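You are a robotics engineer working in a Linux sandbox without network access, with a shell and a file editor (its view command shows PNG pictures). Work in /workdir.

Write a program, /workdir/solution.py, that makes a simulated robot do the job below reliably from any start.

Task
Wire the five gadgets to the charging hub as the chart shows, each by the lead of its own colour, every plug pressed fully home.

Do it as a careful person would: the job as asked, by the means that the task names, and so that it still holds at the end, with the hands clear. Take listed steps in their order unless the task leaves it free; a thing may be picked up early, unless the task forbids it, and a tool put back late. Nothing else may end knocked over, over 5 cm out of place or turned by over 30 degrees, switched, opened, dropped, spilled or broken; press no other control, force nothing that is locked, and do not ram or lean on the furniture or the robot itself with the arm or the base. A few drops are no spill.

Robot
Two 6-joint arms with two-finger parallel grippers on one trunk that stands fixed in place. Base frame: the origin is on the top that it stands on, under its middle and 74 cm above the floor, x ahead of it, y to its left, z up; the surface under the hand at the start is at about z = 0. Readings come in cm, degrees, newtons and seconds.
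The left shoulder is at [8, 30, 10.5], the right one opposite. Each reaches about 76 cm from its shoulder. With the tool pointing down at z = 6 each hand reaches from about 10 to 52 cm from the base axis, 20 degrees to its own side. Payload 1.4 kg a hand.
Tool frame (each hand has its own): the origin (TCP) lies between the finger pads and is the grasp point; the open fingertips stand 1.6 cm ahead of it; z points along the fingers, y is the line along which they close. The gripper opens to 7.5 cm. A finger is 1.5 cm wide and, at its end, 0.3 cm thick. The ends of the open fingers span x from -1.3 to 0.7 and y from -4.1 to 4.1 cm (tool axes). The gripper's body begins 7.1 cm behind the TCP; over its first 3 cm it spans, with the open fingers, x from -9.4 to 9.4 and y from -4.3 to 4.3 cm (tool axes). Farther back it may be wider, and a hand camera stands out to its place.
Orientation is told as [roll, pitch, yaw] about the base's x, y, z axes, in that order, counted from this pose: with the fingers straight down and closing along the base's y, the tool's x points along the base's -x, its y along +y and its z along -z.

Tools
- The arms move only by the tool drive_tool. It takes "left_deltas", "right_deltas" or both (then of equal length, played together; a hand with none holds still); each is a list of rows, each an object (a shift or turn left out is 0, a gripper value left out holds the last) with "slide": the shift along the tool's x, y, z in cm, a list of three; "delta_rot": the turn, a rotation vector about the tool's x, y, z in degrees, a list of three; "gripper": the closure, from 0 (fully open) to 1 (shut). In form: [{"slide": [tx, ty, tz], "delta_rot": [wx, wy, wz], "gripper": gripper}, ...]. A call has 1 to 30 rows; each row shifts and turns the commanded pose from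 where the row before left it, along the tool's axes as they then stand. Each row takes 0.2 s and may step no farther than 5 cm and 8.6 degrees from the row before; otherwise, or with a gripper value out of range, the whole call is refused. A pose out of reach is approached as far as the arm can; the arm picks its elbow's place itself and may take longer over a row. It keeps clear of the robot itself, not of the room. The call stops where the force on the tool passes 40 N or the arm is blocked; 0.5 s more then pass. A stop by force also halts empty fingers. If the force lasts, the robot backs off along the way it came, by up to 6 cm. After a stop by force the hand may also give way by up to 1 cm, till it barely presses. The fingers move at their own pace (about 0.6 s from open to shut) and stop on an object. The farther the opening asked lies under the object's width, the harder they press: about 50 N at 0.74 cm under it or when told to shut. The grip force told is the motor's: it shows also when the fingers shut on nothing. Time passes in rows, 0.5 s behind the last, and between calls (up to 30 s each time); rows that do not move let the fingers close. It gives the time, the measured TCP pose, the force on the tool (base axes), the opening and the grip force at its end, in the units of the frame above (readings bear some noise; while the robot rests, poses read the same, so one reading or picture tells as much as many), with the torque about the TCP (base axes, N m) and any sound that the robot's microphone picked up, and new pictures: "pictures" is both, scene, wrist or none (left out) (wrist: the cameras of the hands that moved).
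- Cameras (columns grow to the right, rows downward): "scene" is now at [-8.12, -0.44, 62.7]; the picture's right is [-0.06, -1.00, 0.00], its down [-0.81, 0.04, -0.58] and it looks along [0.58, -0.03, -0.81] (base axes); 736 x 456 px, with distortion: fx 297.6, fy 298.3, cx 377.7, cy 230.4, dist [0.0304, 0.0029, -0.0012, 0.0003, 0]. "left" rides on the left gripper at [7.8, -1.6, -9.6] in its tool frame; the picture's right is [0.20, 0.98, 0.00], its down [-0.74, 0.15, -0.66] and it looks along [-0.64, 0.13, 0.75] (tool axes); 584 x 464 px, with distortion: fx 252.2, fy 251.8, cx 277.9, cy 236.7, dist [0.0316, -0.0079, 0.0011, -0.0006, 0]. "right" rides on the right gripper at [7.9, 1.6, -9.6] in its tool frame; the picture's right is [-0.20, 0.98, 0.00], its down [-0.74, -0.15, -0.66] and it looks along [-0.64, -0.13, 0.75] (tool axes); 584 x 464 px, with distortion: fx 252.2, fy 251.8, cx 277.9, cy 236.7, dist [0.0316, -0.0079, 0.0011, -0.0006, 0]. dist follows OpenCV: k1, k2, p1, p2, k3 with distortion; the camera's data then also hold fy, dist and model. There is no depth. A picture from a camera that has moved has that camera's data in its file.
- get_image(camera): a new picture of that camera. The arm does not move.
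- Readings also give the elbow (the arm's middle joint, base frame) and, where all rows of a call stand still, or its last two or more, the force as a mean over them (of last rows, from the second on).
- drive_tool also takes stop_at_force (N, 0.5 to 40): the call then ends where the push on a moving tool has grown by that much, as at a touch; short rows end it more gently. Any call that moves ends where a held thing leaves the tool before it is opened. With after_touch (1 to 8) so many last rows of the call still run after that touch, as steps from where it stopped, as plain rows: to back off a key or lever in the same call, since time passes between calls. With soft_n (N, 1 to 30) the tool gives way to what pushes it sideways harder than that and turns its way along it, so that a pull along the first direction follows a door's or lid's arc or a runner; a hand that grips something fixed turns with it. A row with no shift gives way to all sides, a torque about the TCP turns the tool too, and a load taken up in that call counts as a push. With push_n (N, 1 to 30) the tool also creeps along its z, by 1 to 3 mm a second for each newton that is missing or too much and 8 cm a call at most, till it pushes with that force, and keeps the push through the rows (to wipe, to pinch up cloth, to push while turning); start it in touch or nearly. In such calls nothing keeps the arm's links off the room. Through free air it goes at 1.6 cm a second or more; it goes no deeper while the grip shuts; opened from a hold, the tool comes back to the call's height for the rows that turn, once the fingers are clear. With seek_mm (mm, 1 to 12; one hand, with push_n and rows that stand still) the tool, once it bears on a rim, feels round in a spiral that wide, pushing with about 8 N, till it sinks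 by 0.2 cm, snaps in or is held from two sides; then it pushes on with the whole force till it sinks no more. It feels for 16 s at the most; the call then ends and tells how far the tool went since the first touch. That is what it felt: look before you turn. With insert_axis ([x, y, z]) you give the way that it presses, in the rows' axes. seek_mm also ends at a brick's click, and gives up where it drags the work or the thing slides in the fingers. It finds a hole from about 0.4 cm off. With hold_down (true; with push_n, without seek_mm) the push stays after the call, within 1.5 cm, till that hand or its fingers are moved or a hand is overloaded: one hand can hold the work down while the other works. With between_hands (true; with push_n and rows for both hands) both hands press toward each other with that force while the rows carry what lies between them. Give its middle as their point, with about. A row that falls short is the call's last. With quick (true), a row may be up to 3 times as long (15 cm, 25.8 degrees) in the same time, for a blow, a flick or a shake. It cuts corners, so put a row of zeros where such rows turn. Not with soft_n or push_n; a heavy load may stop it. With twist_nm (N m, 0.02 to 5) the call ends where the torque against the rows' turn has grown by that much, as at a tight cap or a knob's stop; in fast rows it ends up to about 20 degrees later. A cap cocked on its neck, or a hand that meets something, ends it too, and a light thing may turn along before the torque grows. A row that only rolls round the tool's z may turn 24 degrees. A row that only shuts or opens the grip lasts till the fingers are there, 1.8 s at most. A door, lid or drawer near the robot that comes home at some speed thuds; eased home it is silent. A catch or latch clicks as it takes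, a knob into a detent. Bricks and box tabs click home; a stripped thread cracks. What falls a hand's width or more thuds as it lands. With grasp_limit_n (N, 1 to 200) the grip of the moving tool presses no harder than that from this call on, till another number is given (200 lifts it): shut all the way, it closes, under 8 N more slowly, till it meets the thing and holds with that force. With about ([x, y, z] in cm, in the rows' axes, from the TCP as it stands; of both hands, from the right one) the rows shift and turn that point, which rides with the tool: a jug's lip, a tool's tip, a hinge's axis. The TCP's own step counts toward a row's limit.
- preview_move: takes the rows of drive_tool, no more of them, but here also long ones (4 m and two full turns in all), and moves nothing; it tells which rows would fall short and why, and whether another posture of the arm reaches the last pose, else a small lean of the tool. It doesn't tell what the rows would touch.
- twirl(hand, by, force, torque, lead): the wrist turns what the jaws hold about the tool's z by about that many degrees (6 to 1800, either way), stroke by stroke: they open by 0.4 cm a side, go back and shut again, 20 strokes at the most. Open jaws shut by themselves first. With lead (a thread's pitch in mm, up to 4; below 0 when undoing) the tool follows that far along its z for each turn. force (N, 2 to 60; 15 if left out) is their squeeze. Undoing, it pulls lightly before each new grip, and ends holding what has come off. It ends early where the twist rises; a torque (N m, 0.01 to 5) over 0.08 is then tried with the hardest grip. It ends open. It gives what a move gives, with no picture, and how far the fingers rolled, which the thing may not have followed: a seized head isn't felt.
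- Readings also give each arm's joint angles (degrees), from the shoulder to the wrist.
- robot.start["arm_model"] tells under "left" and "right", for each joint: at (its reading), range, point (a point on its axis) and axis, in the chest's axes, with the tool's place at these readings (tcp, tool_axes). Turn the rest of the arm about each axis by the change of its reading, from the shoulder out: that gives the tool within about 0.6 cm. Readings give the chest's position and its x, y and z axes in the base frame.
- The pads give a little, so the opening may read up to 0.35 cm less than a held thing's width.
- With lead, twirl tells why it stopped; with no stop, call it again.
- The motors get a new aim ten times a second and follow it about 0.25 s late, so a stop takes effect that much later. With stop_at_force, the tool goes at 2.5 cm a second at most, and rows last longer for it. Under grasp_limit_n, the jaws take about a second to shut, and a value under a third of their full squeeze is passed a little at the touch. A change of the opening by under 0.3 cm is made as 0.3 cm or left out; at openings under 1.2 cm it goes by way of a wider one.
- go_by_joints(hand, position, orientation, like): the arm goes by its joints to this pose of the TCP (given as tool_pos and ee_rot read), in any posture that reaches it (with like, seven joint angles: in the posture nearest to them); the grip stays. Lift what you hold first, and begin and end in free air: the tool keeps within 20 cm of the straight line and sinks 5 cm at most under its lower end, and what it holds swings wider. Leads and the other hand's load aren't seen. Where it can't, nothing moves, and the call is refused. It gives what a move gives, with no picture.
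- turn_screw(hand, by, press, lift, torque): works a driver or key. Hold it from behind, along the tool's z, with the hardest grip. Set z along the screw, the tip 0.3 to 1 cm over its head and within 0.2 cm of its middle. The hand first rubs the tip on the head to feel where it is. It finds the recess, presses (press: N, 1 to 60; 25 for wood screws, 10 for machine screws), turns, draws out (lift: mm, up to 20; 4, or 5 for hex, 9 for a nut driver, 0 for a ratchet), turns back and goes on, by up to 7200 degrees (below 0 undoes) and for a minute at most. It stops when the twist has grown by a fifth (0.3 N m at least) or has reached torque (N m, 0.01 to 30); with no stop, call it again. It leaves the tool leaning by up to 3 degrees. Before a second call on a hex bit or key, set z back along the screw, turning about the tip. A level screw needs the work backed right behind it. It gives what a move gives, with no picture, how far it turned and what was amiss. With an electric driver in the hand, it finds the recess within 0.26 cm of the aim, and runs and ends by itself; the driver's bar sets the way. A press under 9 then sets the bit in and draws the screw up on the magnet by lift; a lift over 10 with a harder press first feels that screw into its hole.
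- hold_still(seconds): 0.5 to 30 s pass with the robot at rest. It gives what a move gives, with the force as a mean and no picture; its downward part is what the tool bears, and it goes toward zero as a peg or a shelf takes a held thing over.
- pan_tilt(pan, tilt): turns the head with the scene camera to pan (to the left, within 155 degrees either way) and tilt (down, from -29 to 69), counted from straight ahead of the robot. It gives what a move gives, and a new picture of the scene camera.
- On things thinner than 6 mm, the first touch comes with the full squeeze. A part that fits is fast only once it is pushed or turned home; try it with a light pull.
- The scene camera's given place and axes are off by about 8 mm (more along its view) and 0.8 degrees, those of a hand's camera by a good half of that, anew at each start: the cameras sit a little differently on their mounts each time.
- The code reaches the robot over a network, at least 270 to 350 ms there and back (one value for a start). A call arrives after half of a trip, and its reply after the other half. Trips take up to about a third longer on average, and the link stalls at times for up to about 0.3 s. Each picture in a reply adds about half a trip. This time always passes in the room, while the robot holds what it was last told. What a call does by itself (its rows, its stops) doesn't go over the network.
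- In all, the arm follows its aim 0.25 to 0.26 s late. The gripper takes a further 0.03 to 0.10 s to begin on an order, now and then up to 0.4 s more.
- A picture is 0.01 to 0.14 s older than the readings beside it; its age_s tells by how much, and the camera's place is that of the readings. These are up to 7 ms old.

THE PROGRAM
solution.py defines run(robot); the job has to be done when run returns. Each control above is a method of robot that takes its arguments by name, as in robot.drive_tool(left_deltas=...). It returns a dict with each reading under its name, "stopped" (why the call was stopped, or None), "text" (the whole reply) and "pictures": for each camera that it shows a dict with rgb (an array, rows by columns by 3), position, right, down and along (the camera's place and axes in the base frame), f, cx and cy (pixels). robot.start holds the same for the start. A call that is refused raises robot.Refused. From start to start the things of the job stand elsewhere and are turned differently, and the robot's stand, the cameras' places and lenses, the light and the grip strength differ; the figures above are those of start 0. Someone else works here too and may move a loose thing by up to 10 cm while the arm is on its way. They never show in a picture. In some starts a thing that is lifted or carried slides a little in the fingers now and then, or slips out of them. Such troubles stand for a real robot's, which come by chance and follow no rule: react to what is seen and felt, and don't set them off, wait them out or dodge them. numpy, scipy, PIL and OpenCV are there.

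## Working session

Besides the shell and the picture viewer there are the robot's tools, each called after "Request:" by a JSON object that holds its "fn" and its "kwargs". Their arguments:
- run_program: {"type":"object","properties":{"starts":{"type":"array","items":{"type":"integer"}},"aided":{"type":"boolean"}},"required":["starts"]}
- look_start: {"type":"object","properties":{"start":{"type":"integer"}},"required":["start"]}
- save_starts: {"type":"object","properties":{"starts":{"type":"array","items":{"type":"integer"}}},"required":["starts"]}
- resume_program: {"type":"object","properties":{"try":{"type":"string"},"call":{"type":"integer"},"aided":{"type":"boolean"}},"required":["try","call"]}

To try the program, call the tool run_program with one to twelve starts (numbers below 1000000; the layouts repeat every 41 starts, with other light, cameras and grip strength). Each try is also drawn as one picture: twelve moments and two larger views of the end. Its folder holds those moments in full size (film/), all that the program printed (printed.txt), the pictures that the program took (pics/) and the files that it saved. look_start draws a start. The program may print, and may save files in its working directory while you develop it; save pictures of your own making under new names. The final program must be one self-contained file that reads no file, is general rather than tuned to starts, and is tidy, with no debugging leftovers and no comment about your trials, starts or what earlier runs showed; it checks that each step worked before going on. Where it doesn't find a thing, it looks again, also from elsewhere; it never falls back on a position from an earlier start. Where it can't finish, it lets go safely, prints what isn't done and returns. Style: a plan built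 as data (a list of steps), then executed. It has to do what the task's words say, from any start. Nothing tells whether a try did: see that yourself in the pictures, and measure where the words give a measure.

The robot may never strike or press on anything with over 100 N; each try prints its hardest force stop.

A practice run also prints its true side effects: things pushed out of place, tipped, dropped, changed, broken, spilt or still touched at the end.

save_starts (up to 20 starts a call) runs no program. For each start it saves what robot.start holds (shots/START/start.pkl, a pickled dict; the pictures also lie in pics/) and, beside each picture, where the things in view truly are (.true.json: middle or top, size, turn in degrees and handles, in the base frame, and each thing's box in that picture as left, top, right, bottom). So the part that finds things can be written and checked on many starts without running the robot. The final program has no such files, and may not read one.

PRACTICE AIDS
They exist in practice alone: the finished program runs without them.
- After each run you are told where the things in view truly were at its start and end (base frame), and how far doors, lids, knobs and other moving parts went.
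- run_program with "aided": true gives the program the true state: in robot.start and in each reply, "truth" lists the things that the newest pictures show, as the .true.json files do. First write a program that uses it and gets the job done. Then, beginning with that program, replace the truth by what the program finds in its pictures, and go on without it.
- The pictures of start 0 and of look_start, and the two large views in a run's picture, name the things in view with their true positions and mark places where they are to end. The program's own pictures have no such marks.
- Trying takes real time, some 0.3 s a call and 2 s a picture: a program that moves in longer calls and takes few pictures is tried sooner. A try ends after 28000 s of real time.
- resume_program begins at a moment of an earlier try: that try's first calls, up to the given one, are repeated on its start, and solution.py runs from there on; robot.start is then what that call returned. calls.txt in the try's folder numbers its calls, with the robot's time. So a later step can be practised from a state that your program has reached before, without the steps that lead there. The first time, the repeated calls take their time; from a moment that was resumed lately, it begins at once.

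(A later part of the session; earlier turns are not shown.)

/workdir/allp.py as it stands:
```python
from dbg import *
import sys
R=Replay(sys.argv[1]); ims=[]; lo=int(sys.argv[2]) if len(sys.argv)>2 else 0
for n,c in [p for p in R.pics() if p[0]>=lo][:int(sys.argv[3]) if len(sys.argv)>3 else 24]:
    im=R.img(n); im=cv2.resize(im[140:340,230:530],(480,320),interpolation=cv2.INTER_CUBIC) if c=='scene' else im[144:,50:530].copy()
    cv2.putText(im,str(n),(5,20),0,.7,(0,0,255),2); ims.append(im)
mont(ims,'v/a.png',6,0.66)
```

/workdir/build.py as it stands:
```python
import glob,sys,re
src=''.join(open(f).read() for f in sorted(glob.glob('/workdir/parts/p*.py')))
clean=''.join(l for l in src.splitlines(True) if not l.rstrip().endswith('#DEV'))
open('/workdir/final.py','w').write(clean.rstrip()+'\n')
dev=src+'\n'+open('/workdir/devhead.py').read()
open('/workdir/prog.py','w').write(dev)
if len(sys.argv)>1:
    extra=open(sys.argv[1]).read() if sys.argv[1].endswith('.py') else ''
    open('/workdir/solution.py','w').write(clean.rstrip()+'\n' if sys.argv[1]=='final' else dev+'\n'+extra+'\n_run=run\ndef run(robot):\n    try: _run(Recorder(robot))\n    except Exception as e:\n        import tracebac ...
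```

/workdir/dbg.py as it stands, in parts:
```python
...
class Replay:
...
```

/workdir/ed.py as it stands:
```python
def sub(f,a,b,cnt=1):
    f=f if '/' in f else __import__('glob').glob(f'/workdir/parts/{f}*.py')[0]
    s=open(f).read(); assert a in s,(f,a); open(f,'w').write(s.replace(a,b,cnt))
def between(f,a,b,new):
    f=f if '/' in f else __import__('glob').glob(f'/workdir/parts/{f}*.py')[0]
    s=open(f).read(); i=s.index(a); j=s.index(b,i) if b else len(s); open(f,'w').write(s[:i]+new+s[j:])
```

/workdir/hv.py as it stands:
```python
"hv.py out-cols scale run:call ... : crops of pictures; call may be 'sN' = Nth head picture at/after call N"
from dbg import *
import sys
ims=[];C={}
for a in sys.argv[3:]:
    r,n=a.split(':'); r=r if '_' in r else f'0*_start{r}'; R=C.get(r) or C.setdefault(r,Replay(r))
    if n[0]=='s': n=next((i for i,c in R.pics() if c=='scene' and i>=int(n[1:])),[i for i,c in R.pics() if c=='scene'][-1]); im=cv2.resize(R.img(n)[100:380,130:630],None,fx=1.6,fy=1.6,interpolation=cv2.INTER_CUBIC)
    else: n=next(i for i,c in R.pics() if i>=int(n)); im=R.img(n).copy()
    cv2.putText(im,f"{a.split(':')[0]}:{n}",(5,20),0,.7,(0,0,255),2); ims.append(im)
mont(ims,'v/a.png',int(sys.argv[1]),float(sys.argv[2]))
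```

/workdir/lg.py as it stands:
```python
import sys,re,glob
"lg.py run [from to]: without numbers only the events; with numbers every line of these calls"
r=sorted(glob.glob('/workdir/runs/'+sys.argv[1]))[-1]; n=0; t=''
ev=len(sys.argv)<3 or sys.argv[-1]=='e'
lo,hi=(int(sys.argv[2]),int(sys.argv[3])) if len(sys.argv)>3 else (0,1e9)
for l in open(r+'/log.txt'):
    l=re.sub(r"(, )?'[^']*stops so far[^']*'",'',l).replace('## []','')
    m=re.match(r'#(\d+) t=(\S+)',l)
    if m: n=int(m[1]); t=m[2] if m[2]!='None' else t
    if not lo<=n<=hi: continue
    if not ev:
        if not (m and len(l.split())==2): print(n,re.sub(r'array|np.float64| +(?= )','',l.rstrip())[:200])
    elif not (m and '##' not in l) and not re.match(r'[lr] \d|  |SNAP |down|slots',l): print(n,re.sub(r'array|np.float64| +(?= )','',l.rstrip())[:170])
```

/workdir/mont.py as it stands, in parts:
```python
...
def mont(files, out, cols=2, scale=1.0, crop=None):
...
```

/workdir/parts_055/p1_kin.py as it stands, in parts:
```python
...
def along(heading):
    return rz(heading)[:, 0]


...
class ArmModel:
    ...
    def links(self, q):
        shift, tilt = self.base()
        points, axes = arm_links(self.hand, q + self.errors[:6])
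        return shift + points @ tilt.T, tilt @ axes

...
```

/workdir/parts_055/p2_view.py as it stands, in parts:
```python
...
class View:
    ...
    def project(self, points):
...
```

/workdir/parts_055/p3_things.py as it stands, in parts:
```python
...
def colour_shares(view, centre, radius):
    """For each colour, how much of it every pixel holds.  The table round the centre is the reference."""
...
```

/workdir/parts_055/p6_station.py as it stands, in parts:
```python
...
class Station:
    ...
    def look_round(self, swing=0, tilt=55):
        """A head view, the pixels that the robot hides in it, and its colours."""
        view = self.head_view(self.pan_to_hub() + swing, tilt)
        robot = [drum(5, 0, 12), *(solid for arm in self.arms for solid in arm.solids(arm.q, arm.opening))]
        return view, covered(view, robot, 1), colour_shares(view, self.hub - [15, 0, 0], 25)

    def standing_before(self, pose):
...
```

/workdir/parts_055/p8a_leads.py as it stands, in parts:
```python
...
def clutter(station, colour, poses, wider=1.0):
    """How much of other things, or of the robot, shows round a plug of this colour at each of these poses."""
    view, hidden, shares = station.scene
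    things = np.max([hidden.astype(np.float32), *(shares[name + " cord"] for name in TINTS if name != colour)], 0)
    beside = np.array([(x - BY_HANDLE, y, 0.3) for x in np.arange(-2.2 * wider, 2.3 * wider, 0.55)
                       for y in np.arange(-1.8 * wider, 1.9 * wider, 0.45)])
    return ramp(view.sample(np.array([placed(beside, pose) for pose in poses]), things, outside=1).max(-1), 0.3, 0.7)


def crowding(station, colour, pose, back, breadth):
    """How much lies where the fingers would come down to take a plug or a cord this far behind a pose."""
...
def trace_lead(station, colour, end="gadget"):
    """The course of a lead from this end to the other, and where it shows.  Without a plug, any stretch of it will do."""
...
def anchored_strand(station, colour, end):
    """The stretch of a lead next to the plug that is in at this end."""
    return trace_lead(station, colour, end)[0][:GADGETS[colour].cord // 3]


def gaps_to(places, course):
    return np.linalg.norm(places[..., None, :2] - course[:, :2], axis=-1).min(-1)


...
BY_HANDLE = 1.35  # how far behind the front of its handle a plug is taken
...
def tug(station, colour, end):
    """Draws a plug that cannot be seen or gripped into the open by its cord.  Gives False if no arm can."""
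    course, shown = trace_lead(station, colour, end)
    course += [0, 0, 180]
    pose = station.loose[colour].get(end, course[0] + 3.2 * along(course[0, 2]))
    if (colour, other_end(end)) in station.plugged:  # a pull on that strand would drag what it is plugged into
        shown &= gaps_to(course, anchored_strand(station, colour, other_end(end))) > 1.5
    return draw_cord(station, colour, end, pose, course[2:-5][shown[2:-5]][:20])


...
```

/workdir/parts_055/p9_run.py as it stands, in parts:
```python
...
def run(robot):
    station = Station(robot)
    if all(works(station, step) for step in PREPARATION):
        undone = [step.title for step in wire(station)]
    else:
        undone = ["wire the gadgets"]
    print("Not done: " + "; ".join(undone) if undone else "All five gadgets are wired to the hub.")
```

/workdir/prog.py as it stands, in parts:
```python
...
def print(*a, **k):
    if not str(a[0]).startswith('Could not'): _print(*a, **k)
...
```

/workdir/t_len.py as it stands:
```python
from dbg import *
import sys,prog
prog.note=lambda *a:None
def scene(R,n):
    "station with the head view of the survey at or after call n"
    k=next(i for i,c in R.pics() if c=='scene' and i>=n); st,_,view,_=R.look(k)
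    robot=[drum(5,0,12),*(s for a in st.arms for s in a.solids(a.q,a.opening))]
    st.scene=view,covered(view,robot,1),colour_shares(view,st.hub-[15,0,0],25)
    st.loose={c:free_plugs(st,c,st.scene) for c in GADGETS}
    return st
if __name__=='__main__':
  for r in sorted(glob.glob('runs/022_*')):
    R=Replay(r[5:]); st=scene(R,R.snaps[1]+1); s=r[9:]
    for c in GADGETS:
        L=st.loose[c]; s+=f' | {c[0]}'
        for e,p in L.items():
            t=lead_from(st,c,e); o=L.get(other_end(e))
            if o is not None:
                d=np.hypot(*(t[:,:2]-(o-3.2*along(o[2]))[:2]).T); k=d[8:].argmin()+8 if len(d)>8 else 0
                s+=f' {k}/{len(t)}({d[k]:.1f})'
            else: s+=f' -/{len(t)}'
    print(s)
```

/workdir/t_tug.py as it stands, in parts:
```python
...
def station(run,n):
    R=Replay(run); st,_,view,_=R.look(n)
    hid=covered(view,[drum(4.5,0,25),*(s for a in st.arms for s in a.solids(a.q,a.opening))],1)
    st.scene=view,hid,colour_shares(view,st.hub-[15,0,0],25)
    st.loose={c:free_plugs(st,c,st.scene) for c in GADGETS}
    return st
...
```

View /workdir/v/a.png

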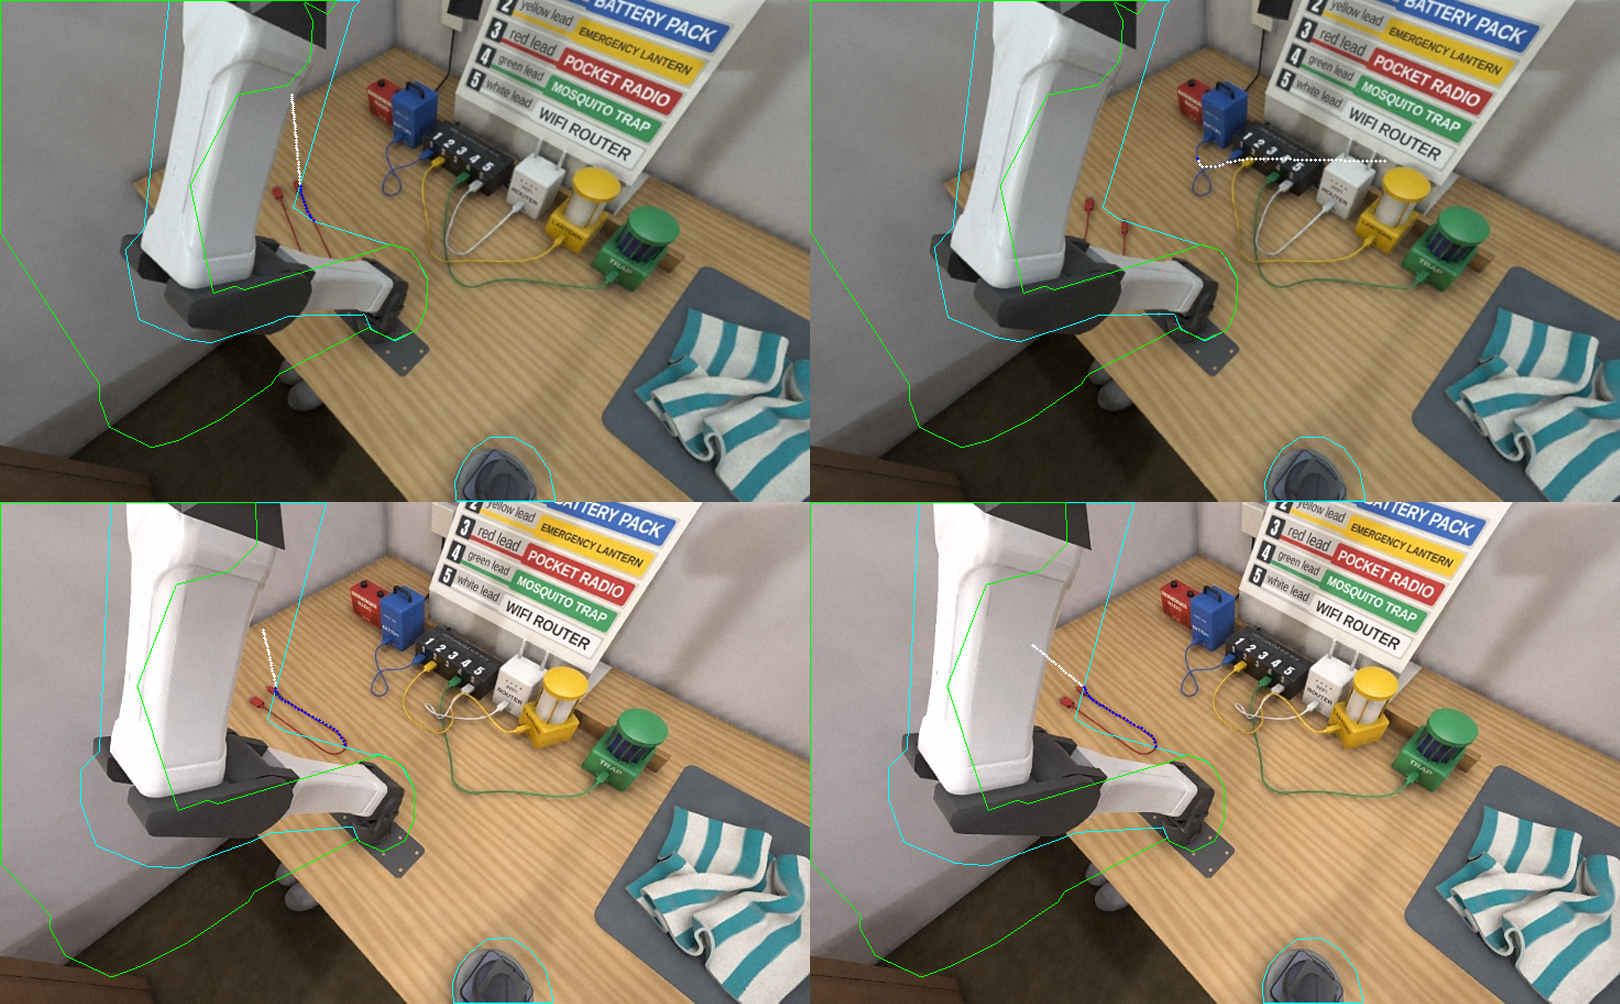

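```bash
cd /workdir && sed -n '/^TINTS/,/^def find_body/p' parts/p3_things.py | head -120; sed -n '/^def find_plugs/,/^def read_chart/p' parts/p3_things.py | head -90; grep -n "^def \|^class " parts/p2_view.py parts/p3_things.py | cut -c1-120
```

```text
TINTS = {"red": (0.8, 0.33, 0.44), "blue": (0.28, 0.55, 1.35), "green": (0.45, 1.05, 0.97),
         "yellow": (1.3, 1.3, 0.55), "white": (1.2, 1.42, 1.92)}
# The share of its colour that a thin cord keeps in a head view.
CORD_LEVELS = {"red": 0.25, "blue": 0.35, "green": 0.25, "yellow": 0.45, "white": 0.6}


def placed(points, pose):
    return points @ rz(pose[2]).T + [pose[0], pose[1], 0]


def ramp(value, low, high):
    return np.clip((value - low) / (high - low), 0, 1)


def tint_share(relative, tint):
    """How much of a tint there is in these pixels; both are given as multiples of the ground's colour."""
    light = relative.mean(-1)
    chroma = (relative - light[..., None]) / (light[..., None] + 0.03)
    direction = np.array(tint, np.float32) / np.float32(np.mean(tint)) - 1
    size = np.linalg.norm(direction)
    toward = chroma @ (direction / size)
    aside = np.sqrt(np.maximum((chroma ** 2).sum(-1) - toward ** 2, 0))
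    return ramp(toward - 1.7 * np.maximum(aside - 0.04, 0), 0, size) * ramp(light, 0.12, 0.25)


def shares_against(relative):
    light = relative.mean(2)
    shares = {colour: tint_share(relative, tint) for colour, tint in TINTS.items()}
    strong = np.max([shares[colour] for colour in TINTS if colour != "white"], 0)
    shares["grey"] = shares["white"] * (1 - ramp(shares["blue"], 0.5, 0.75))
    shares["white"] = shares["grey"] * ramp(relative[..., 0], 0.45, 0.75)
    shares["bright white"] = shares["grey"] * ramp(relative[..., 0], 0.85, 1.05)
    brown = np.maximum(relative[..., 0] - relative[..., 2], 0) / (light + 0.03)
    shares["dark"] = (1 - ramp(light + brown, 0.5, 0.65)) * (1 - ramp(strong, 0.4, 0.7))
    return {name: share.astype(np.float32) for name, share in shares.items()}


def full_red(rgb, redness):
    """Pixels with the red restored that bright light has clipped: it is taken to be at least this multiple of the green."""
    rgb = rgb.astype(np.float32)
    rgb[..., 0] += ramp(rgb[..., 0], 240, 250) * np.maximum(redness * rgb[..., 1] - rgb[..., 0], 0)
    return rgb


def colour_shares(view, centre, radius):
    """For each colour, how much of it every pixel holds.  The table round the centre is the reference."""
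    steps = np.linspace(-radius, radius, 70)
    grid = plane_grid(np.array([centre[0], centre[1], 0]), along(0), along(90), steps, steps)
    table = view.sample(grid)[view.shows(grid, 2)].astype(np.float32)
    table = table[(abs(table[:, 1:] - table[:, :1] * WOOD) < table[:, :1] * [0.12, 0.17]).all(1) & (table[:, 0] > 55)]
    if len(table) < 20:
        raise Trouble("the table is not in the picture")
    unclipped = table[table[:, 0] <= max(235, np.percentile(table[:, 0], 15))]
    redness = np.median(unclipped[:, 0] / unclipped[:, 1])
    relative = full_red(view.rgb, redness) / np.median(full_red(table, redness), axis=0)
    smooth = cv2.blur(relative, (3, 3))
    bare = (np.ptp(smooth, axis=2) < 0.16 * smooth.mean(2)) & (smooth.mean(2) > 0.45)
    bare = cv2.erode(bare.astype(np.float32), np.ones((5, 5)))
    nearby = (cv2.GaussianBlur(relative * bare[..., None], (0, 0), 14) + 0.05) / (
        cv2.GaussianBlur(bare, (0, 0), 14)[..., None] + 0.05)
    shares = shares_against(relative / nearby)
    blurred = shares_against(cv2.GaussianBlur(relative / nearby, (0, 0), 0.8))
    return shares | {colour + " cord": cv2.morphologyEx(np.minimum(blurred[colour] / level, 1), cv2.MORPH_CLOSE, np.ones((3, 3)))
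                     for colour, level in CORD_LEVELS.items()}


def evidence(shares, colour):
    """+1 where a pixel has the colour, -1 where it shows bare table, 0 where something else may hide it."""
    other = np.max([shares[name] for name in (*TINTS, "dark") if name != colour], 0)
    own = ramp(shares[colour], 0.3, 0.7) if colour in ("white", "blue") else ramp(shares[colour], 0.2, 0.55)
    return own - (1 - own) * (1 - ramp(other, 0.35, 0.7))


def covered(view, solids, grow=0):
    """The pixels that these convex solids cover."""
    mask = np.zeros(view.rgb.shape[:2], np.uint8)
    for solid in solids:
        pixels = view.project(solid)
        pixels = pixels[pixels[:, 0] > -999]
        if len(pixels) > 2:
            cv2.fillConvexPoly(mask, cv2.convexHull(np.round(pixels).astype(np.int32)), 1)
    return cv2.dilate(mask, np.ones((2 * grow + 1,) * 2, np.uint8)) > 0


class Outline:
    """Sums a map over the outline of a convex solid, smoothly in the solid's place."""

    STEPS = (np.arange(24) + 0.5) / 24

    def __init__(self, view, values):
        self.view = view
        self.rows = np.cumsum(values, 1, dtype=np.float32) - values / 2
        self.rows[[0, -1]] = 0

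    def total(self, solid):
        corners = cv2.convexHull(self.view.project(solid).astype(np.float32))[:, 0]
        edges = np.roll(corners, -1, 0) - corners
        points = (corners[:, None] + edges[:, None] * self.STEPS[:, None]).astype(np.float32)
        sums = cv2.remap(self.rows, points, None, cv2.INTER_LINEAR, borderMode=cv2.BORDER_REPLICATE)
        return float(sums.mean(1) @ edges[:, 1])


def best_fit(score, start, steps, rounds=120):
    start = np.array(start, float)
    result = minimize(lambda x: -score(x), start, method="Nelder-Mead",
                      options={"initial_simplex": np.vstack([start, start + np.diag(steps)]), "maxfev": rounds})
    return result.x, -result.fun


def fit_outlines(parts, pose, steps):
    """The pose on the table at which the parts, each (Outline, solid), cover most of their colours."""
    return best_fit(lambda p: sum(outline.total(placed(solid, p)) for outline, solid in parts), pose, steps)


def area(view, solid):
    return cv2.contourArea(cv2.convexHull(view.project(solid).astype(np.float32)))


def is_squarish(body):
    """Whether its outline hardly tells a body's face from its side."""
def find_plugs(view, shares, colour, shape, hidden, x_range, y_range, cell, count):
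    """The likeliest plugs of one colour that lie on the table, best first."""
    xs, ys = np.arange(*x_range, cell), np.arange(*y_range, cell)
    above = view.sample(plane_grid(0.6 * UP, along(0), along(90), xs, ys),
                        shares["bright white" if colour == "white" else colour] * ~hidden)
    kernel = plug_kernel(cell).astype(np.float32)
    centre = (len(kernel) - 1) / 2
    headings = np.arange(0, 180, 15)
    scores = np.array([cv2.filter2D(above, -1, cv2.warpAffine(
        kernel, cv2.getRotationMatrix2D((centre, centre), -float(h), 1), kernel.shape)) for h in headings])
    best = scores.max(0)
    found = []
    for _ in range(count):
        row, column = np.unravel_index(best.argmax(), best.shape)
        strength = best[row, column]
        if strength < 0.2:
            break
        cv2.circle(best, (int(column), int(row)), int(1.5 / cell), 0, -1)
        sighting = fit_plug(view, shares, colour, shape, hidden, np.array([xs[column], ys[row], 0.5]),
                            headings[scores[:, row, column].argmax()])
        sighting.quality *= min(strength / 0.4, 1)
        if all(distance(sighting.middle, other.middle) > 1.1 for other in found):
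            found.append(sighting)
    return sorted(found, key=lambda sighting: -sighting.quality)


def find_wall(view, shares, hub):
    """The y at which the table ends on the left, or at which the view does."""
    ys = np.arange(hub[1] + 25, hub[1] + 70, 0.5)
    grid = plane_grid(np.zeros(3), along(90), along(0), ys, np.arange(15.0, 70))
    bare = (view.sample(grid, np.max([shares[name] for name in (*TINTS, "grey", "dark")], 0), outside=1) < 0.3).mean(0)
    return ys[bare > 0.2].max() if (bare > 0.2).any() else ys[0]


def read_chart(view, shares, hub):
parts/p2_view.py:4:class View:
parts/p2_view.py:51:def plane_grid(origin, across, down, across_steps, down_steps):
parts/p2_view.py:55:def matched_rays(views):
parts/p2_view.py:90:def epipolar_miss(ray_a, ray_b, baseline):
parts/p2_view.py:97:def crossing_points(place_a, ray_a, place_b, ray_b):
parts/p2_view.py:104:def find_table(points):
parts/p2_view.py:119:def calibrate(shots):
parts/p3_things.py:4:def block(x0, x1, width, z0, z1):
parts/p3_things.py:8:def drum(radius, z0, z1):
parts/p3_things.py:12:def top_of(solid):
parts/p3_things.py:17:class Face:
parts/p3_things.py:26:class Body:
parts/p3_things.py:45:class PlugShape:
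parts/p3_things.py:93:def placed(points, pose):
parts/p3_things.py:97:def ramp(value, low, high):
parts/p3_things.py:101:def tint_share(relative, tint):
parts/p3_things.py:112:def shares_against(relative):
parts/p3_things.py:124:def full_red(rgb, redness):
parts/p3_things.py:131:def colour_shares(view, centre, radius):
parts/p3_things.py:153:def evidence(shares, colour):
parts/p3_things.py:160:def covered(view, solids, grow=0):
parts/p3_things.py:171:class Outline:
parts/p3_things.py:189:def best_fit(score, start, steps, rounds=120):
parts/p3_things.py:196:def fit_outlines(parts, pose, steps):
parts/p3_things.py:201:def area(view, solid):
parts/p3_things.py:205:def is_squarish(body):
parts/p3_things.py:210:def find_body(view, values, body, x_range, y_range):
parts/p3_things.py:230:def plug_solids(shape):
parts/p3_things.py:238:def plug_kernel(cell):
parts/p3_things.py:248:class Sighting:
parts/p3_things.py:265:def lead_behind(view, cord, middle, heading):
parts/p3_things.py:273:def fit_plug(view, shares, colour, shape, hidden, middle, heading):
parts/p3_things.py:300:def find_plugs(view, shares, colour, shape, hidden, x_range, y_range, cell, count):
parts/p3_things.py:326:def find_wall(view, shares, hub):
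parts/p3_things.py:334:def read_chart(view, shares, hub):
parts/p3_things.py:361:def body_hull(body, pose):
parts/p3_things.py:365:def rail_x(hub):
parts/p3_things.py:369:def rail_solid(hub, spare=0.0):
parts/p3_things.py:373:def find_gadget(view, shares, colour, hub):
```

```bash
cd /workdir && cat > t_x.py <<'EOF'
from t_len import *
ims=[]
for r,n in (('055_start370',429),('055_start382',408),('055_start374',60),('055_start381',60),('055_start397',60),('054_start407',60),('054_start380',60),('055_start391',60),('054_start383',60)):
    st=scene(Replay(r),n); view,hidden,shares=st.scene
    im=np.ascontiguousarray(np.array(view.picture['rgb'])[...,::-1])
    cs,_=cv2.findContours(hidden.astype(np.uint8),cv2.RETR_LIST,cv2.CHAIN_APPROX_NONE); cv2.drawContours(im,cs,-1,(255,255,0),1)
    m=cv2.blur(np.maximum(shares['grey'],shares['dark']),(3,3))>0.25
    h2=hidden&(cv2.dilate(cv2.erode(m.astype(np.uint8),np.ones((9,9))),np.ones((17,17)))>0)
    cs,_=cv2.findContours(h2.astype(np.uint8),cv2.RETR_LIST,cv2.CHAIN_APPROX_NONE); cv2.drawContours(im,cs,-1,(0,255,0),1)
    for arm in st.arms:
        for p in view.project(arm.model.links(arm.q)[0]): cv2.circle(im,tuple(int(x) for x in p),3,(255,0,0),-1)
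    ims.append(im)
mont(ims,'v/a.png',3,0.85)
EOF
python3 t_x.py
```

```text
(no output)
```

View /workdir/v/a.png

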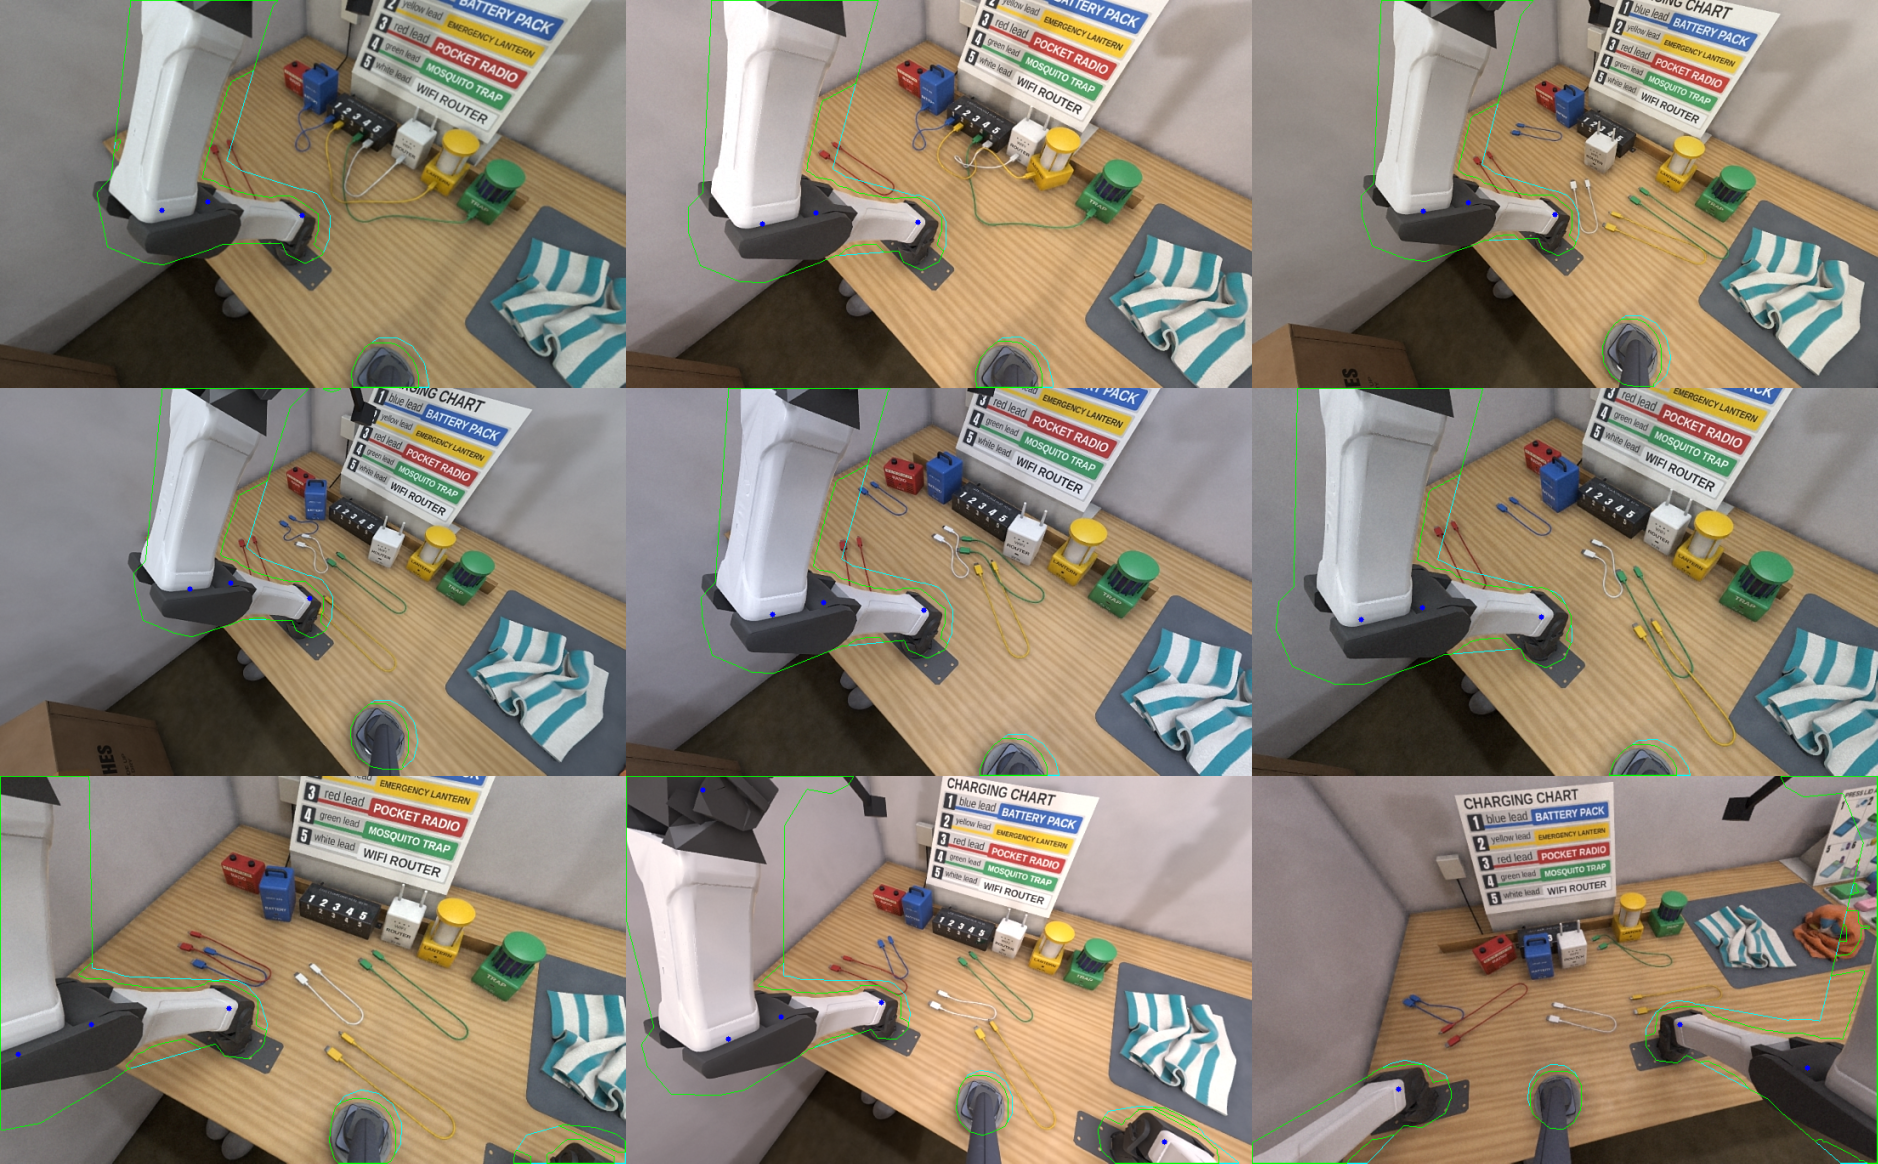

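```bash
cd /workdir && cat > e1.py <<'EOF'
from ed import *
sub('p6', '''        return view, covered(view, robot, 1), colour_shares(view, self.hub - [15, 0, 0], 25)
''', '''        shares = colour_shares(view, self.hub - [15, 0, 0], 25)
        return view, covered(view, robot, 1) & colourless_patches(shares), shares
''')
sub('p3', '''def covered(view, solids, grow=0):''', '''def colourless_patches(shares):
    """The pixels in or next to a broad patch of white, grey or black."""
    colourless = cv2.blur(np.maximum(shares["grey"], shares["dark"]), (3, 3)) > 0.25
    return cv2.dilate(cv2.erode(colourless.astype(np.uint8), np.ones((9, 9))), np.ones((17, 17))) > 0


def covered(view, solids, grow=0):''')
sub('p8a', '''    things = np.max([hidden.astype(np.float32), *(shares''', '''    things = np.max([cv2.dilate(hidden.astype(np.float32), np.ones((15, 15))), *(shares''')
sub('p8a', '''    pose = station.loose[colour].get(end, course[0] + 3.2 * along(course[0, 2]))
''', '''    last_seen = course[shown.argmax()]
    pose = station.loose[colour].get(end, last_seen + 3.2 * along(last_seen[2]))
''')
sub('/workdir/t_len.py', '''    st.scene=view,covered(view,robot,1),colour_shares(view,st.hub-[15,0,0],25)
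''', '''    sh=colour_shares(view,st.hub-[15,0,0],25); st.scene=view,covered(view,robot,1)&colourless_patches(sh),sh
''')
EOF
python3 e1.py && python3 build.py dev && cat > t_x.py <<'EOF'
from t_len import *
for r,n in (('055_start370',429),('055_start370',459),('055_start382',408),('055_start374',60),('055_start381',60),('055_start397',60),('054_start407',60),('054_start380',60),('055_start391',60),('054_start383',60)):
    st=scene(Replay(r),n); print(r,n,{c:{e[0]:p.round(0).tolist() for e,p in v.items()} for c,v in st.loose.items() if c in('red','white')})
EOF
python3 t_x.py; python3 lg.py 055_start382 318 408 | grep -E "gadget yellow|STATE|LAY|TAKE|##" | cut -c1-170; python3 hv.py 3 0.75 055_start382:s318 055_start382:s335 055_start382:s352 055_start382:s385 055_start382:s408 055_start382:s520
```

```text
055_start370 429 {'red': {'h': [12.0, 70.0, 80.0], 'g': [17.0, 68.0, 70.0]}, 'white': {}}
055_start370 459 {'red': {'h': [11.0, 66.0, 44.0], 'g': [13.0, 56.0, 53.0]}, 'white': {}}
055_start382 408 {'red': {'h': [9.0, 71.0, 101.0], 'g': [13.0, 72.0, 93.0]}, 'white': {}}
055_start374 60 {'red': {'h': [10.0, 70.0, 85.0], 'g': [15.0, 69.0, 79.0]}, 'white': {'h': [25.0, 39.0, 63.0], 'g': [28.0, 36.0, 54.0]}}
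055_start381 60 {'red': {'h': [14.0, 68.0, 60.0], 'g': [18.0, 66.0, 67.0]}, 'white': {'h': [30.0, 55.0, 118.0], 'g': [27.0, 53.0, 114.0]}}
055_start397 60 {'red': {'h': [13.0, 66.0, 52.0], 'g': [16.0, 64.0, 58.0]}, 'white': {'h': [32.0, 50.0, 97.0], 'g': [36.0, 50.0, 95.0]}}
054_start407 60 {'red': {'h': [10.0, 75.0, 83.0], 'g': [14.0, 74.0, 75.0]}, 'white': {'h': [32.0, 40.0, 106.0], 'g': [36.0, 41.0, 101.0]}}
054_start380 60 {'red': {'h': [21.0, 56.0, 101.0], 'g': [25.0, 57.0, 97.0]}, 'white': {'h': [26.0, 25.0, 71.0], 'g': [30.0, 24.0, 68.0]}}
055_start391 60 {'red': {'h': [16.0, 56.0, 100.0], 'g': [21.0, 55.0, 97.0]}, 'white': {'h': [18.0, 22.0, 88.0], 'g': [23.0, 21.0, 92.0]}}
054_start383 60 {'red': {'h': [19.0, 25.0, 118.0], 'g': [23.0, 28.0, 113.0]}, 'white': {'h': [21.0, -1.0, 66.0], 'g': [25.0, -3.0, 61.0]}}
318  gadget yellow [47.58 17.87 -0.22] 0.63 [-0.16 -0.05 -0.2 ]
318 STATE white [ 25.17 51.52 113.96] True 0.18 True True [ 21.17 49.69 110.95]
318 LAY white gadget [ 29.33 34.78 158.96] left 0 {'gadget': ([35.87, 27.45, 57.48]), 'hub': ([32.13, 29.78, 54.47])} 9.208368942589948
324 #324 t=866.7 ## ['stopped in row 1 (left hand): the held thing left the tool; the commanded pose is now the measured one']
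335  gadget yellow [47.57 17.87 -0.17] 0.63 [-0.15 -0.04 0.24]
335 STATE white [32.65 29.34 75.51] True 0.27 False True [29.95 30.83 73.48]
335 LAY white gadget [ 25.37 13.23 157.11] left 0 {'gadget': ([38.06, 14.56, 45. ]), 'hub': ([34.95, 17.67, 45. ])} 12.382731390045208
352  gadget yellow [47.57 17.89 0.13] 0.63 [-0.16 -0.07 -0.46]
352 TAKE white gadget [38.45 12.26 48.83] left
378 #378 t=1003.4 ## ['heard: snap']
385  gadget yellow [47.59 17.9 0.12] 0.63 [-0.18 -0.09 -0.26]
385 TAKE white hub [ 35.58 19.46 -37. ] left
401 #401 t=1061.1 ## ['heard: snap']
408  gadget yellow [ 46.06 19.68 -27.7 ] 0.55 [-0.1 -0.05 3.75]
408  gadget yellow [47.55 20.7 59.88] 0.3 [-1.59 -1.07 6.18]
408 LAY red gadget [ 13.59 67.64 628.2 ] left 0 {'gadget': ([ 35.56, 79.98, 765. ]), 'hub': ([ 32.45, 83.09, 765. ])} 3.9097862814300486
```

View /workdir/v/a.png

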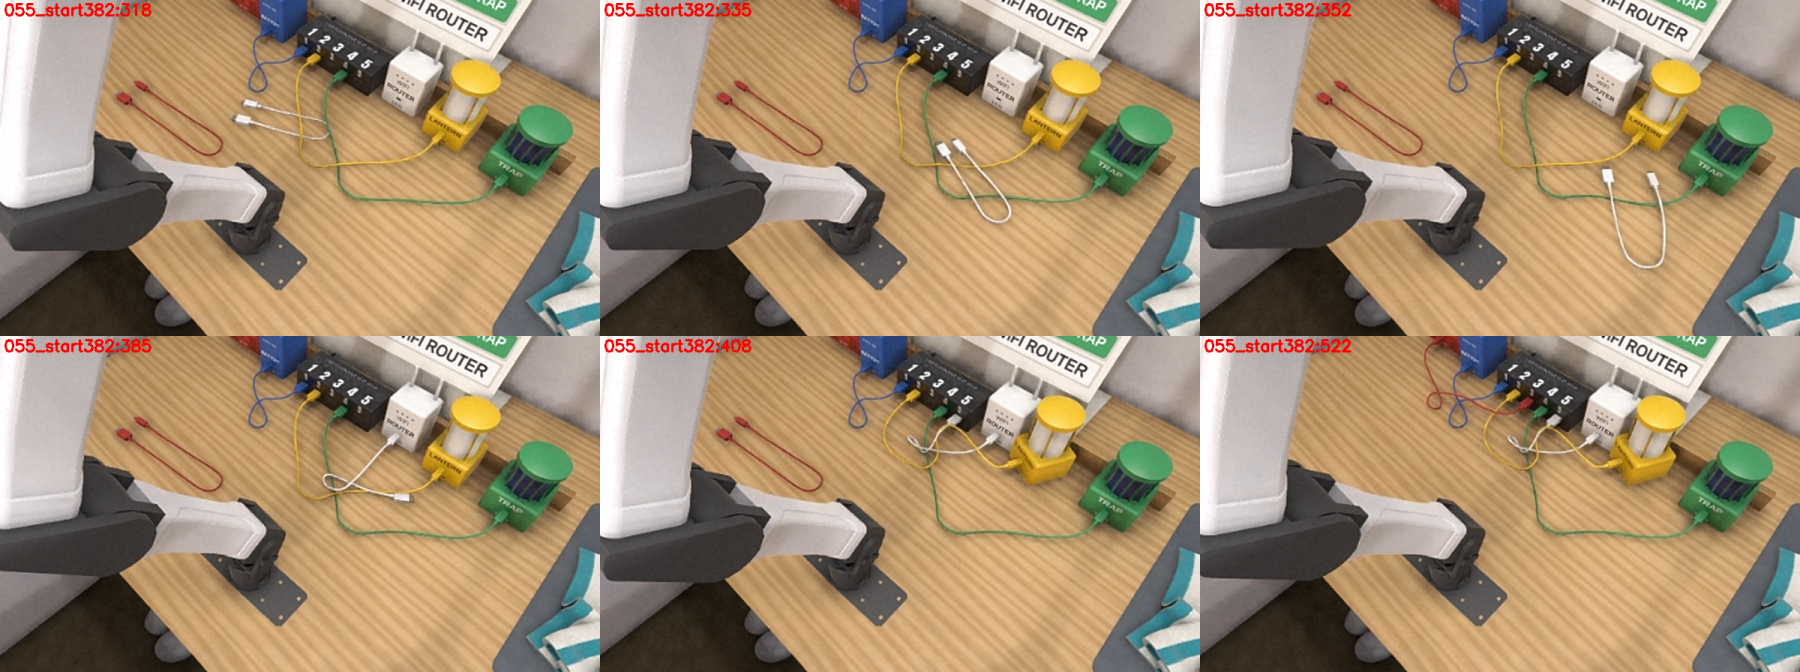

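```bash
cd /workdir && python3 lg.py 055_start382 385 404 | grep -v "  gadget " | cut -c1-150; python3 allp.py 055_start382 386 4
```

```text
385 #385 t=1015.9 pan_tilt scene
385  plugs red [([13.5, 71.5, 91.9], 0.97, 1.31), ([9.6, 67.1, 81.9], -0.15, 0.39)]
385  plugs white [([35.6, 19.5, -37.0], 0.71, 1.83), ([27.4, 31.9, -139.9], -0.06, 0.87), ([30.9, 31.1, 88.3], -0.1, 0.91), ([39.9, 29.9, 21.4], -0.42
385 TAKE white hub [ 35.58 19.46 -37. ] left
386 l 10 [32.74 30.44 31.35] [ 0. 0.6 0.4 0.6 0. -0.3] [ 0.4 -0.5 2.1] 2.6
387 #387 t=1024.6 left
387 l 7 [33.63 21.2 8.34] [-0.4 -0.2 0.6 -0.5 0.2 0.3] [ 0.1 -0.2 0.1] 3.3
387 close look [ 35.58 19.46 -37. ] [([-0.1, -0.11, -9.78], 0.91, 1.84)]
388 l 4 [33.65 21.33 3.18] [ 0.1 0.5 0.7 -0.8 0.5 0.2] [-0.8 -0.4 1.4] 3.3
389 l 3 [33.56 21.23 1.4 ] [ 0.2 0.8 0.9 -1.5 0.7 0.1] [-1.7 2.9 7.2] 3.32
390 l 1 [33.59 21.25 1.4 ] [ 0.1 1.3 1.3 -2.4 0.4 0.2] [-3.5 2.8 8.4] 3.32
390 down [-0.09 -0.02 -0.26] [-3.5 2.8 8.4]
391 l 1 [33.79 21.06 1.4 ] [ 0. 1.1 0.9 -1. -0.4 0. ] [-1.5 0.9 4.4] 1.7
391 width 1.7 1.8
392 #392 t=1034.6 left
392 l 17 [34.26 36.87 9.06] [ 0.5 0.5 -1.2 -0.1 -1.5 -0.1] [-1.2 -2.1 -1.7] 1.68
392 face [-0.3 0.14 0.09] 0.7 [-5.77 -0.9 5.09]
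393 #393 t=1037.0 left
393 l 7 [34.9 37.81 5.51] [-0.1 0.5 -0.7 0.3 -0.6 -0.2] [-2.2 -0.5 -1.3] 1.68
393 held [-0. 0.07] 0.3 0.66
394 #394 t=1040.0 left
394 l 9 [38.1 37.84 3.98] [ 0.2 -0.3 0.5 -1. -0. -0.3] [2.2 0. 0.1] 1.68
394 face [-0.14 -0.2 0.06] 0.75 [-1.63 0.04 -0.07]
395 l 2 [39.07 37.6 4.36] [-0.3 0.5 -0.8 -0.2 -0.7 -0.2] [-2.3 -0.1 -2.4] 1.68
396 l 6 [39.84 37.53 4.84] [-0.2 0.5 -0.9 -2.8 -0.3 -0.1] [-3. -1.7 -1.6] 1.68
397 #397 t=1044.7 left
397 l 2 [39.88 37.51 4.72] [-0.2 0.5 -1.1 -3. -0.3 -0.2] [-4.7 -0.4 -0.1] 1.68
397 face [ 0.18 -0.22 0.01] 0.71 [ 0.3 -0.12 0.76]
397 touch [0.12 0.1 0.8 ] [-4.7 -0.4 -0.1]
398 l 25 [40. 37.38 3.89] [ 0. -0.3 -0.8 -3.1 0.5 0. ] [-1.1 0.4 -1.8] 1.68
398 spiral [0. 0.] [0. 0.] [ 0.11 0.02 -0.07] [-1.1 0.4 -1.8]
399 l 13 [40.38 37.27 3.97] [ -0.5 -0.2 -3.2 -12.7 1.7 0.1] [-10.9 -1. -2.9] 1.68
399 press 11 [ 0.51 -0.12 0.05] [-10.9 -1. -2.9] False
400 l 13 [40.68 37.18 4.12] [ -0.7 -0.2 -4.6 -20.3 2.9 0.4] [-15.4 -1.8 -2.9] 1.68
400 press 17 [ 0.81 -0.19 0.21] [-15.4 -1.8 -2.9] False
401 #401 t=1061.1 ## ['heard: snap']
401 l 13 [41.2 37.14 4.14] [ -0.9 -0.6 -5.8 -25. 3.5 0.3] [-19.6 -0.8 -3.4] 1.68
401 press 21.7 [ 1.33 -0.26 0.26] [-19.6 -0.8 -3.4] True
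402 l 10 [40.8 37.38 3.88] [-0. -0.1 -1. -2.7 0.4 0.3] [ 0.7 -0.6 -3.7] 1.68
402 eased [ 0.92 0.02 -0.06] [ 0.7 -0.6 -3.7]
403 l 4 [40.74 37.51 3.85] [-0.1 0.2 -0.5 -0.2 0.1 -0.1] [-1.5 0.1 -0.3] 2.98
404 l 7 [36.89 37.66 10.98] [ 0.1 -0.3 -0.7 0.3 0.3 0.4] [ 1. 0.1 -1.1] 2.98
404 STEP plug the red lead into the pocket radio
```

View /workdir/v/a.png

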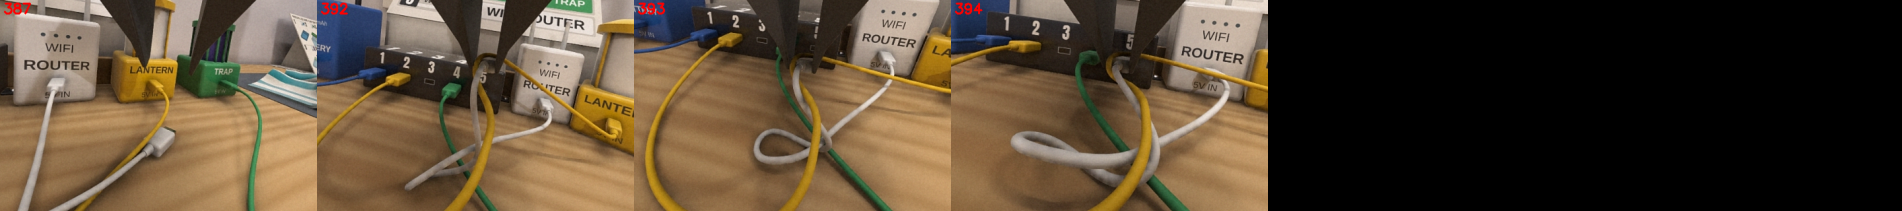

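```bash
cd /workdir && cat > t_drag.py <<'EOF'
from t_len import *
import re,subprocess
for f in sorted(glob.glob(f'runs/{sys.argv[1]}_*/log.txt')):
    r=f.split('/')[1]; R=Replay(r)
    L=subprocess.run(['python3','lg.py',r],capture_output=True,text=True).stdout.splitlines()
    G={}
    for l in L:
        m=re.match(r'(\d+)  gadget (\w+) \[(.*?)\] ([\d.]+)',l)
        if m and float(m[4])>0.42: G.setdefault(int(m[1]),{})[m[2]]=np.array(m[3].split(),float)
    for i,l in enumerate(L):
        m=re.match(r'(\d+) (TAKE|RELAY|LAY|TUG) (\w+) (\w+) ',l)
        if not m: continue
        n=int(m[1]); c,e=m[3],m[4]
        nx=[k for k in G if k>n]
        moved={k:(G[nx[0]][k]-p).round(0).tolist() for k,p in G.get(n,{}).items() if nx and k in G[nx[0]] and (abs(G[nx[0]][k]-p)>[1.2,1.2,6]).any()}
        if m[2] in('LAY','TUG'):
            if moved: print(r[9:],n,m[2],c,e,moved)
            continue
        st=scene(R,n); pose=st.loose[c].get(e)
        if pose is None: continue
        cr=crowding(st,c,pose,BY_HANDLE,2.0); near=[]
        if cr>0.3 or moved:
          for name,en in st.plugged:
            if name!=c:
                t=trace_lead(st,name,en)[0]; d=np.hypot(*(t-(pose-BY_HANDLE*along(pose[2])))[:,:2].T)
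                if d.min()<2.3: near.append((name,en[0],int(d.argmin()),round(float(d.min()),1)))
          print(r[9:],n,m[2],c,e,round(float(cr),2),near,moved,flush=True)
EOF
(python3 t_drag.py 054 > o1.txt &  python3 t_drag.py 055 > o2.txt; wait); python3 t_drag.py 049 > o3.txt; cat o1.txt o2.txt o3.txt
```

```text
377 178 RELAY white hub 0.69 [] {}
377 258 TAKE green hub 0.39 [] {}
380 396 TAKE blue hub 0.33 [] {}
387 211 TAKE green gadget 0.55 [] {}
396 164 TAKE green gadget 0.59 [] {}
396 200 TAKE green hub 0.53 [] {}
400 130 TAKE green gadget 0.86 [('white', 'g', 14, 0.3), ('white', 'h', 20, 0.5)] {}
400 243 TAKE blue hub 0.56 [] {}
370 199 TAKE blue hub 0.59 [] {}
370 335 TAKE white hub 0.39 [('green', 'g', 46, 2.1)] {}
374 158 TAKE blue gadget 0.56 [] {}
381 179 TAKE blue hub 0.63 [] {}
382 232 TAKE blue hub 0.35 [] {}
388 303 TAKE white hub 0.49 [('green', 'g', 47, 2.0), ('green', 'h', 8, 2.1)] {}
388 327 TAKE yellow gadget 0.6 [('green', 'g', 21, 1.5), ('green', 'h', 35, 1.6)] {}
388 335 RELAY yellow gadget 0.6 [('green', 'g', 21, 1.7), ('green', 'h', 35, 1.7)] {}
388 343 RELAY yellow gadget 0.59 [('green', 'g', 20, 1.3), ('green', 'h', 36, 1.6)] {}
391 164 TAKE blue gadget 0.47 [] {}
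391 232 TAKE red gadget 0.6 [] {}
397 228 TAKE white hub 0.89 [] {}
401 141 TAKE green gadget 0.45 [] {}
401 157 TAKE green gadget 0.31 [] {}
409 144 TAKE green gadget 1.0 [] {}
330 391 TAKE yellow gadget 0.74 [] {}
332 157 TAKE green gadget 0.78 [] {}
334 307 RELAY yellow gadget 0.51 [('green', 'g', 28, 0.9), ('green', 'h', 28, 1.1)] {}
343 386 TAKE yellow gadget 0.85 [] {}
343 399 TAKE yellow gadget 0.48 [] {}
343 425 TAKE yellow hub 0.49 [] {}
343 483 TAKE white gadget 0.4 [('green', 'g', 41, 1.9), ('green', 'h', 14, 1.9)] {}
345 214 RELAY red gadget 0.8 [] {}
345 256 TAKE red gadget 0.83 [] {}
345 589 TAKE blue gadget 0.78 [] {}
345 637 TAKE blue gadget 0.5 [('red', 'g', 20, 1.2), ('red', 'h', 29, 1.1)] {}
355 468 TAKE yellow gadget 0.64 [] {}
355 511 TAKE yellow hub 0.37 [('green', 'g', 6, 2.0)] {}
355 645 RELAY green hub 0.63 [] {}
355 655 RELAY green hub 0.5 [] {}
357 234 TAKE blue hub 0.46 [] {}
357 358 TAKE white gadget 1.0 [] {}
358 307 RELAY yellow gadget 0.6 [('green', 'g', 20, 1.6), ('green', 'h', 35, 1.5)] {}
358 324 TAKE yellow gadget 0.57 [('green', 'g', 23, 0.5), ('green', 'h', 32, 0.0)] {}
358 339 RELAY yellow gadget 0.56 [('green', 'g', 23, 0.4), ('green', 'h', 32, 0.5)] {}
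```

```bash
cd /workdir && python3 lg.py 055_start382 408 408 | grep "gadget yellow" | cat -A | head -3; sed -i "s/(\\\\d+)  gadget/(\\\\d+) +gadget/" t_drag.py; grep -n "gadget (" t_drag.py; cat lg.py; cat > t_x.py <<'EOF'
from t_len import *
st=scene(Replay('055_start382'),385); pose=st.loose['white']['hub']
print(pose,crowding(st,'white',pose,BY_HANDLE,2.0),[(n,e,round(float(gaps_to(pose-BY_HANDLE*along(pose[2]),anchored_strand(st,n,e))),1)) for n,e in st.plugged])
EOF
python3 t_x.py
```

```text
408  gadget yellow [ 46.06 19.68 -27.7 ] 0.55 [-0.1 -0.05 3.75]$
408  gadget yellow [47.55 20.7 59.88] 0.3 [-1.59 -1.07 6.18]$
8:        m=re.match(r'(\d+) +gadget (\w+) \[(.*?)\] ([\d.]+)',l)
import sys,re,glob
"lg.py run [from to]: without numbers only the events; with numbers every line of these calls"
r=sorted(glob.glob('/workdir/runs/'+sys.argv[1]))[-1]; n=0; t=''
ev=len(sys.argv)<3 or sys.argv[-1]=='e'
lo,hi=(int(sys.argv[2]),int(sys.argv[3])) if len(sys.argv)>3 else (0,1e9)
for l in open(r+'/log.txt'):
    l=re.sub(r"(, )?'[^']*stops so far[^']*'",'',l).replace('## []','')
    m=re.match(r'#(\d+) t=(\S+)',l)
    if m: n=int(m[1]); t=m[2] if m[2]!='None' else t
    if not lo<=n<=hi: continue
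    if not ev:
        if not (m and len(l.split())==2): print(n,re.sub(r'array|np.float64| +(?= )','',l.rstrip())[:200])
    elif not (m and '##' not in l) and not re.match(r'[lr] \d|  |SNAP |down|slots',l): print(n,re.sub(r'array|np.float64| +(?= )','',l.rstrip())[:170])
[ 35.58  19.46 -37.67] 0.27408493 [('green', 'gadget', 7.3), ('green', 'hub', 13.8), ('blue', 'gadget', 38.5), ('blue', 'hub', 34.5), ('yellow', 'gadget', 1.9), ('yellow', 'hub', 22.4), ('white', 'gadget', 9.1)]
```

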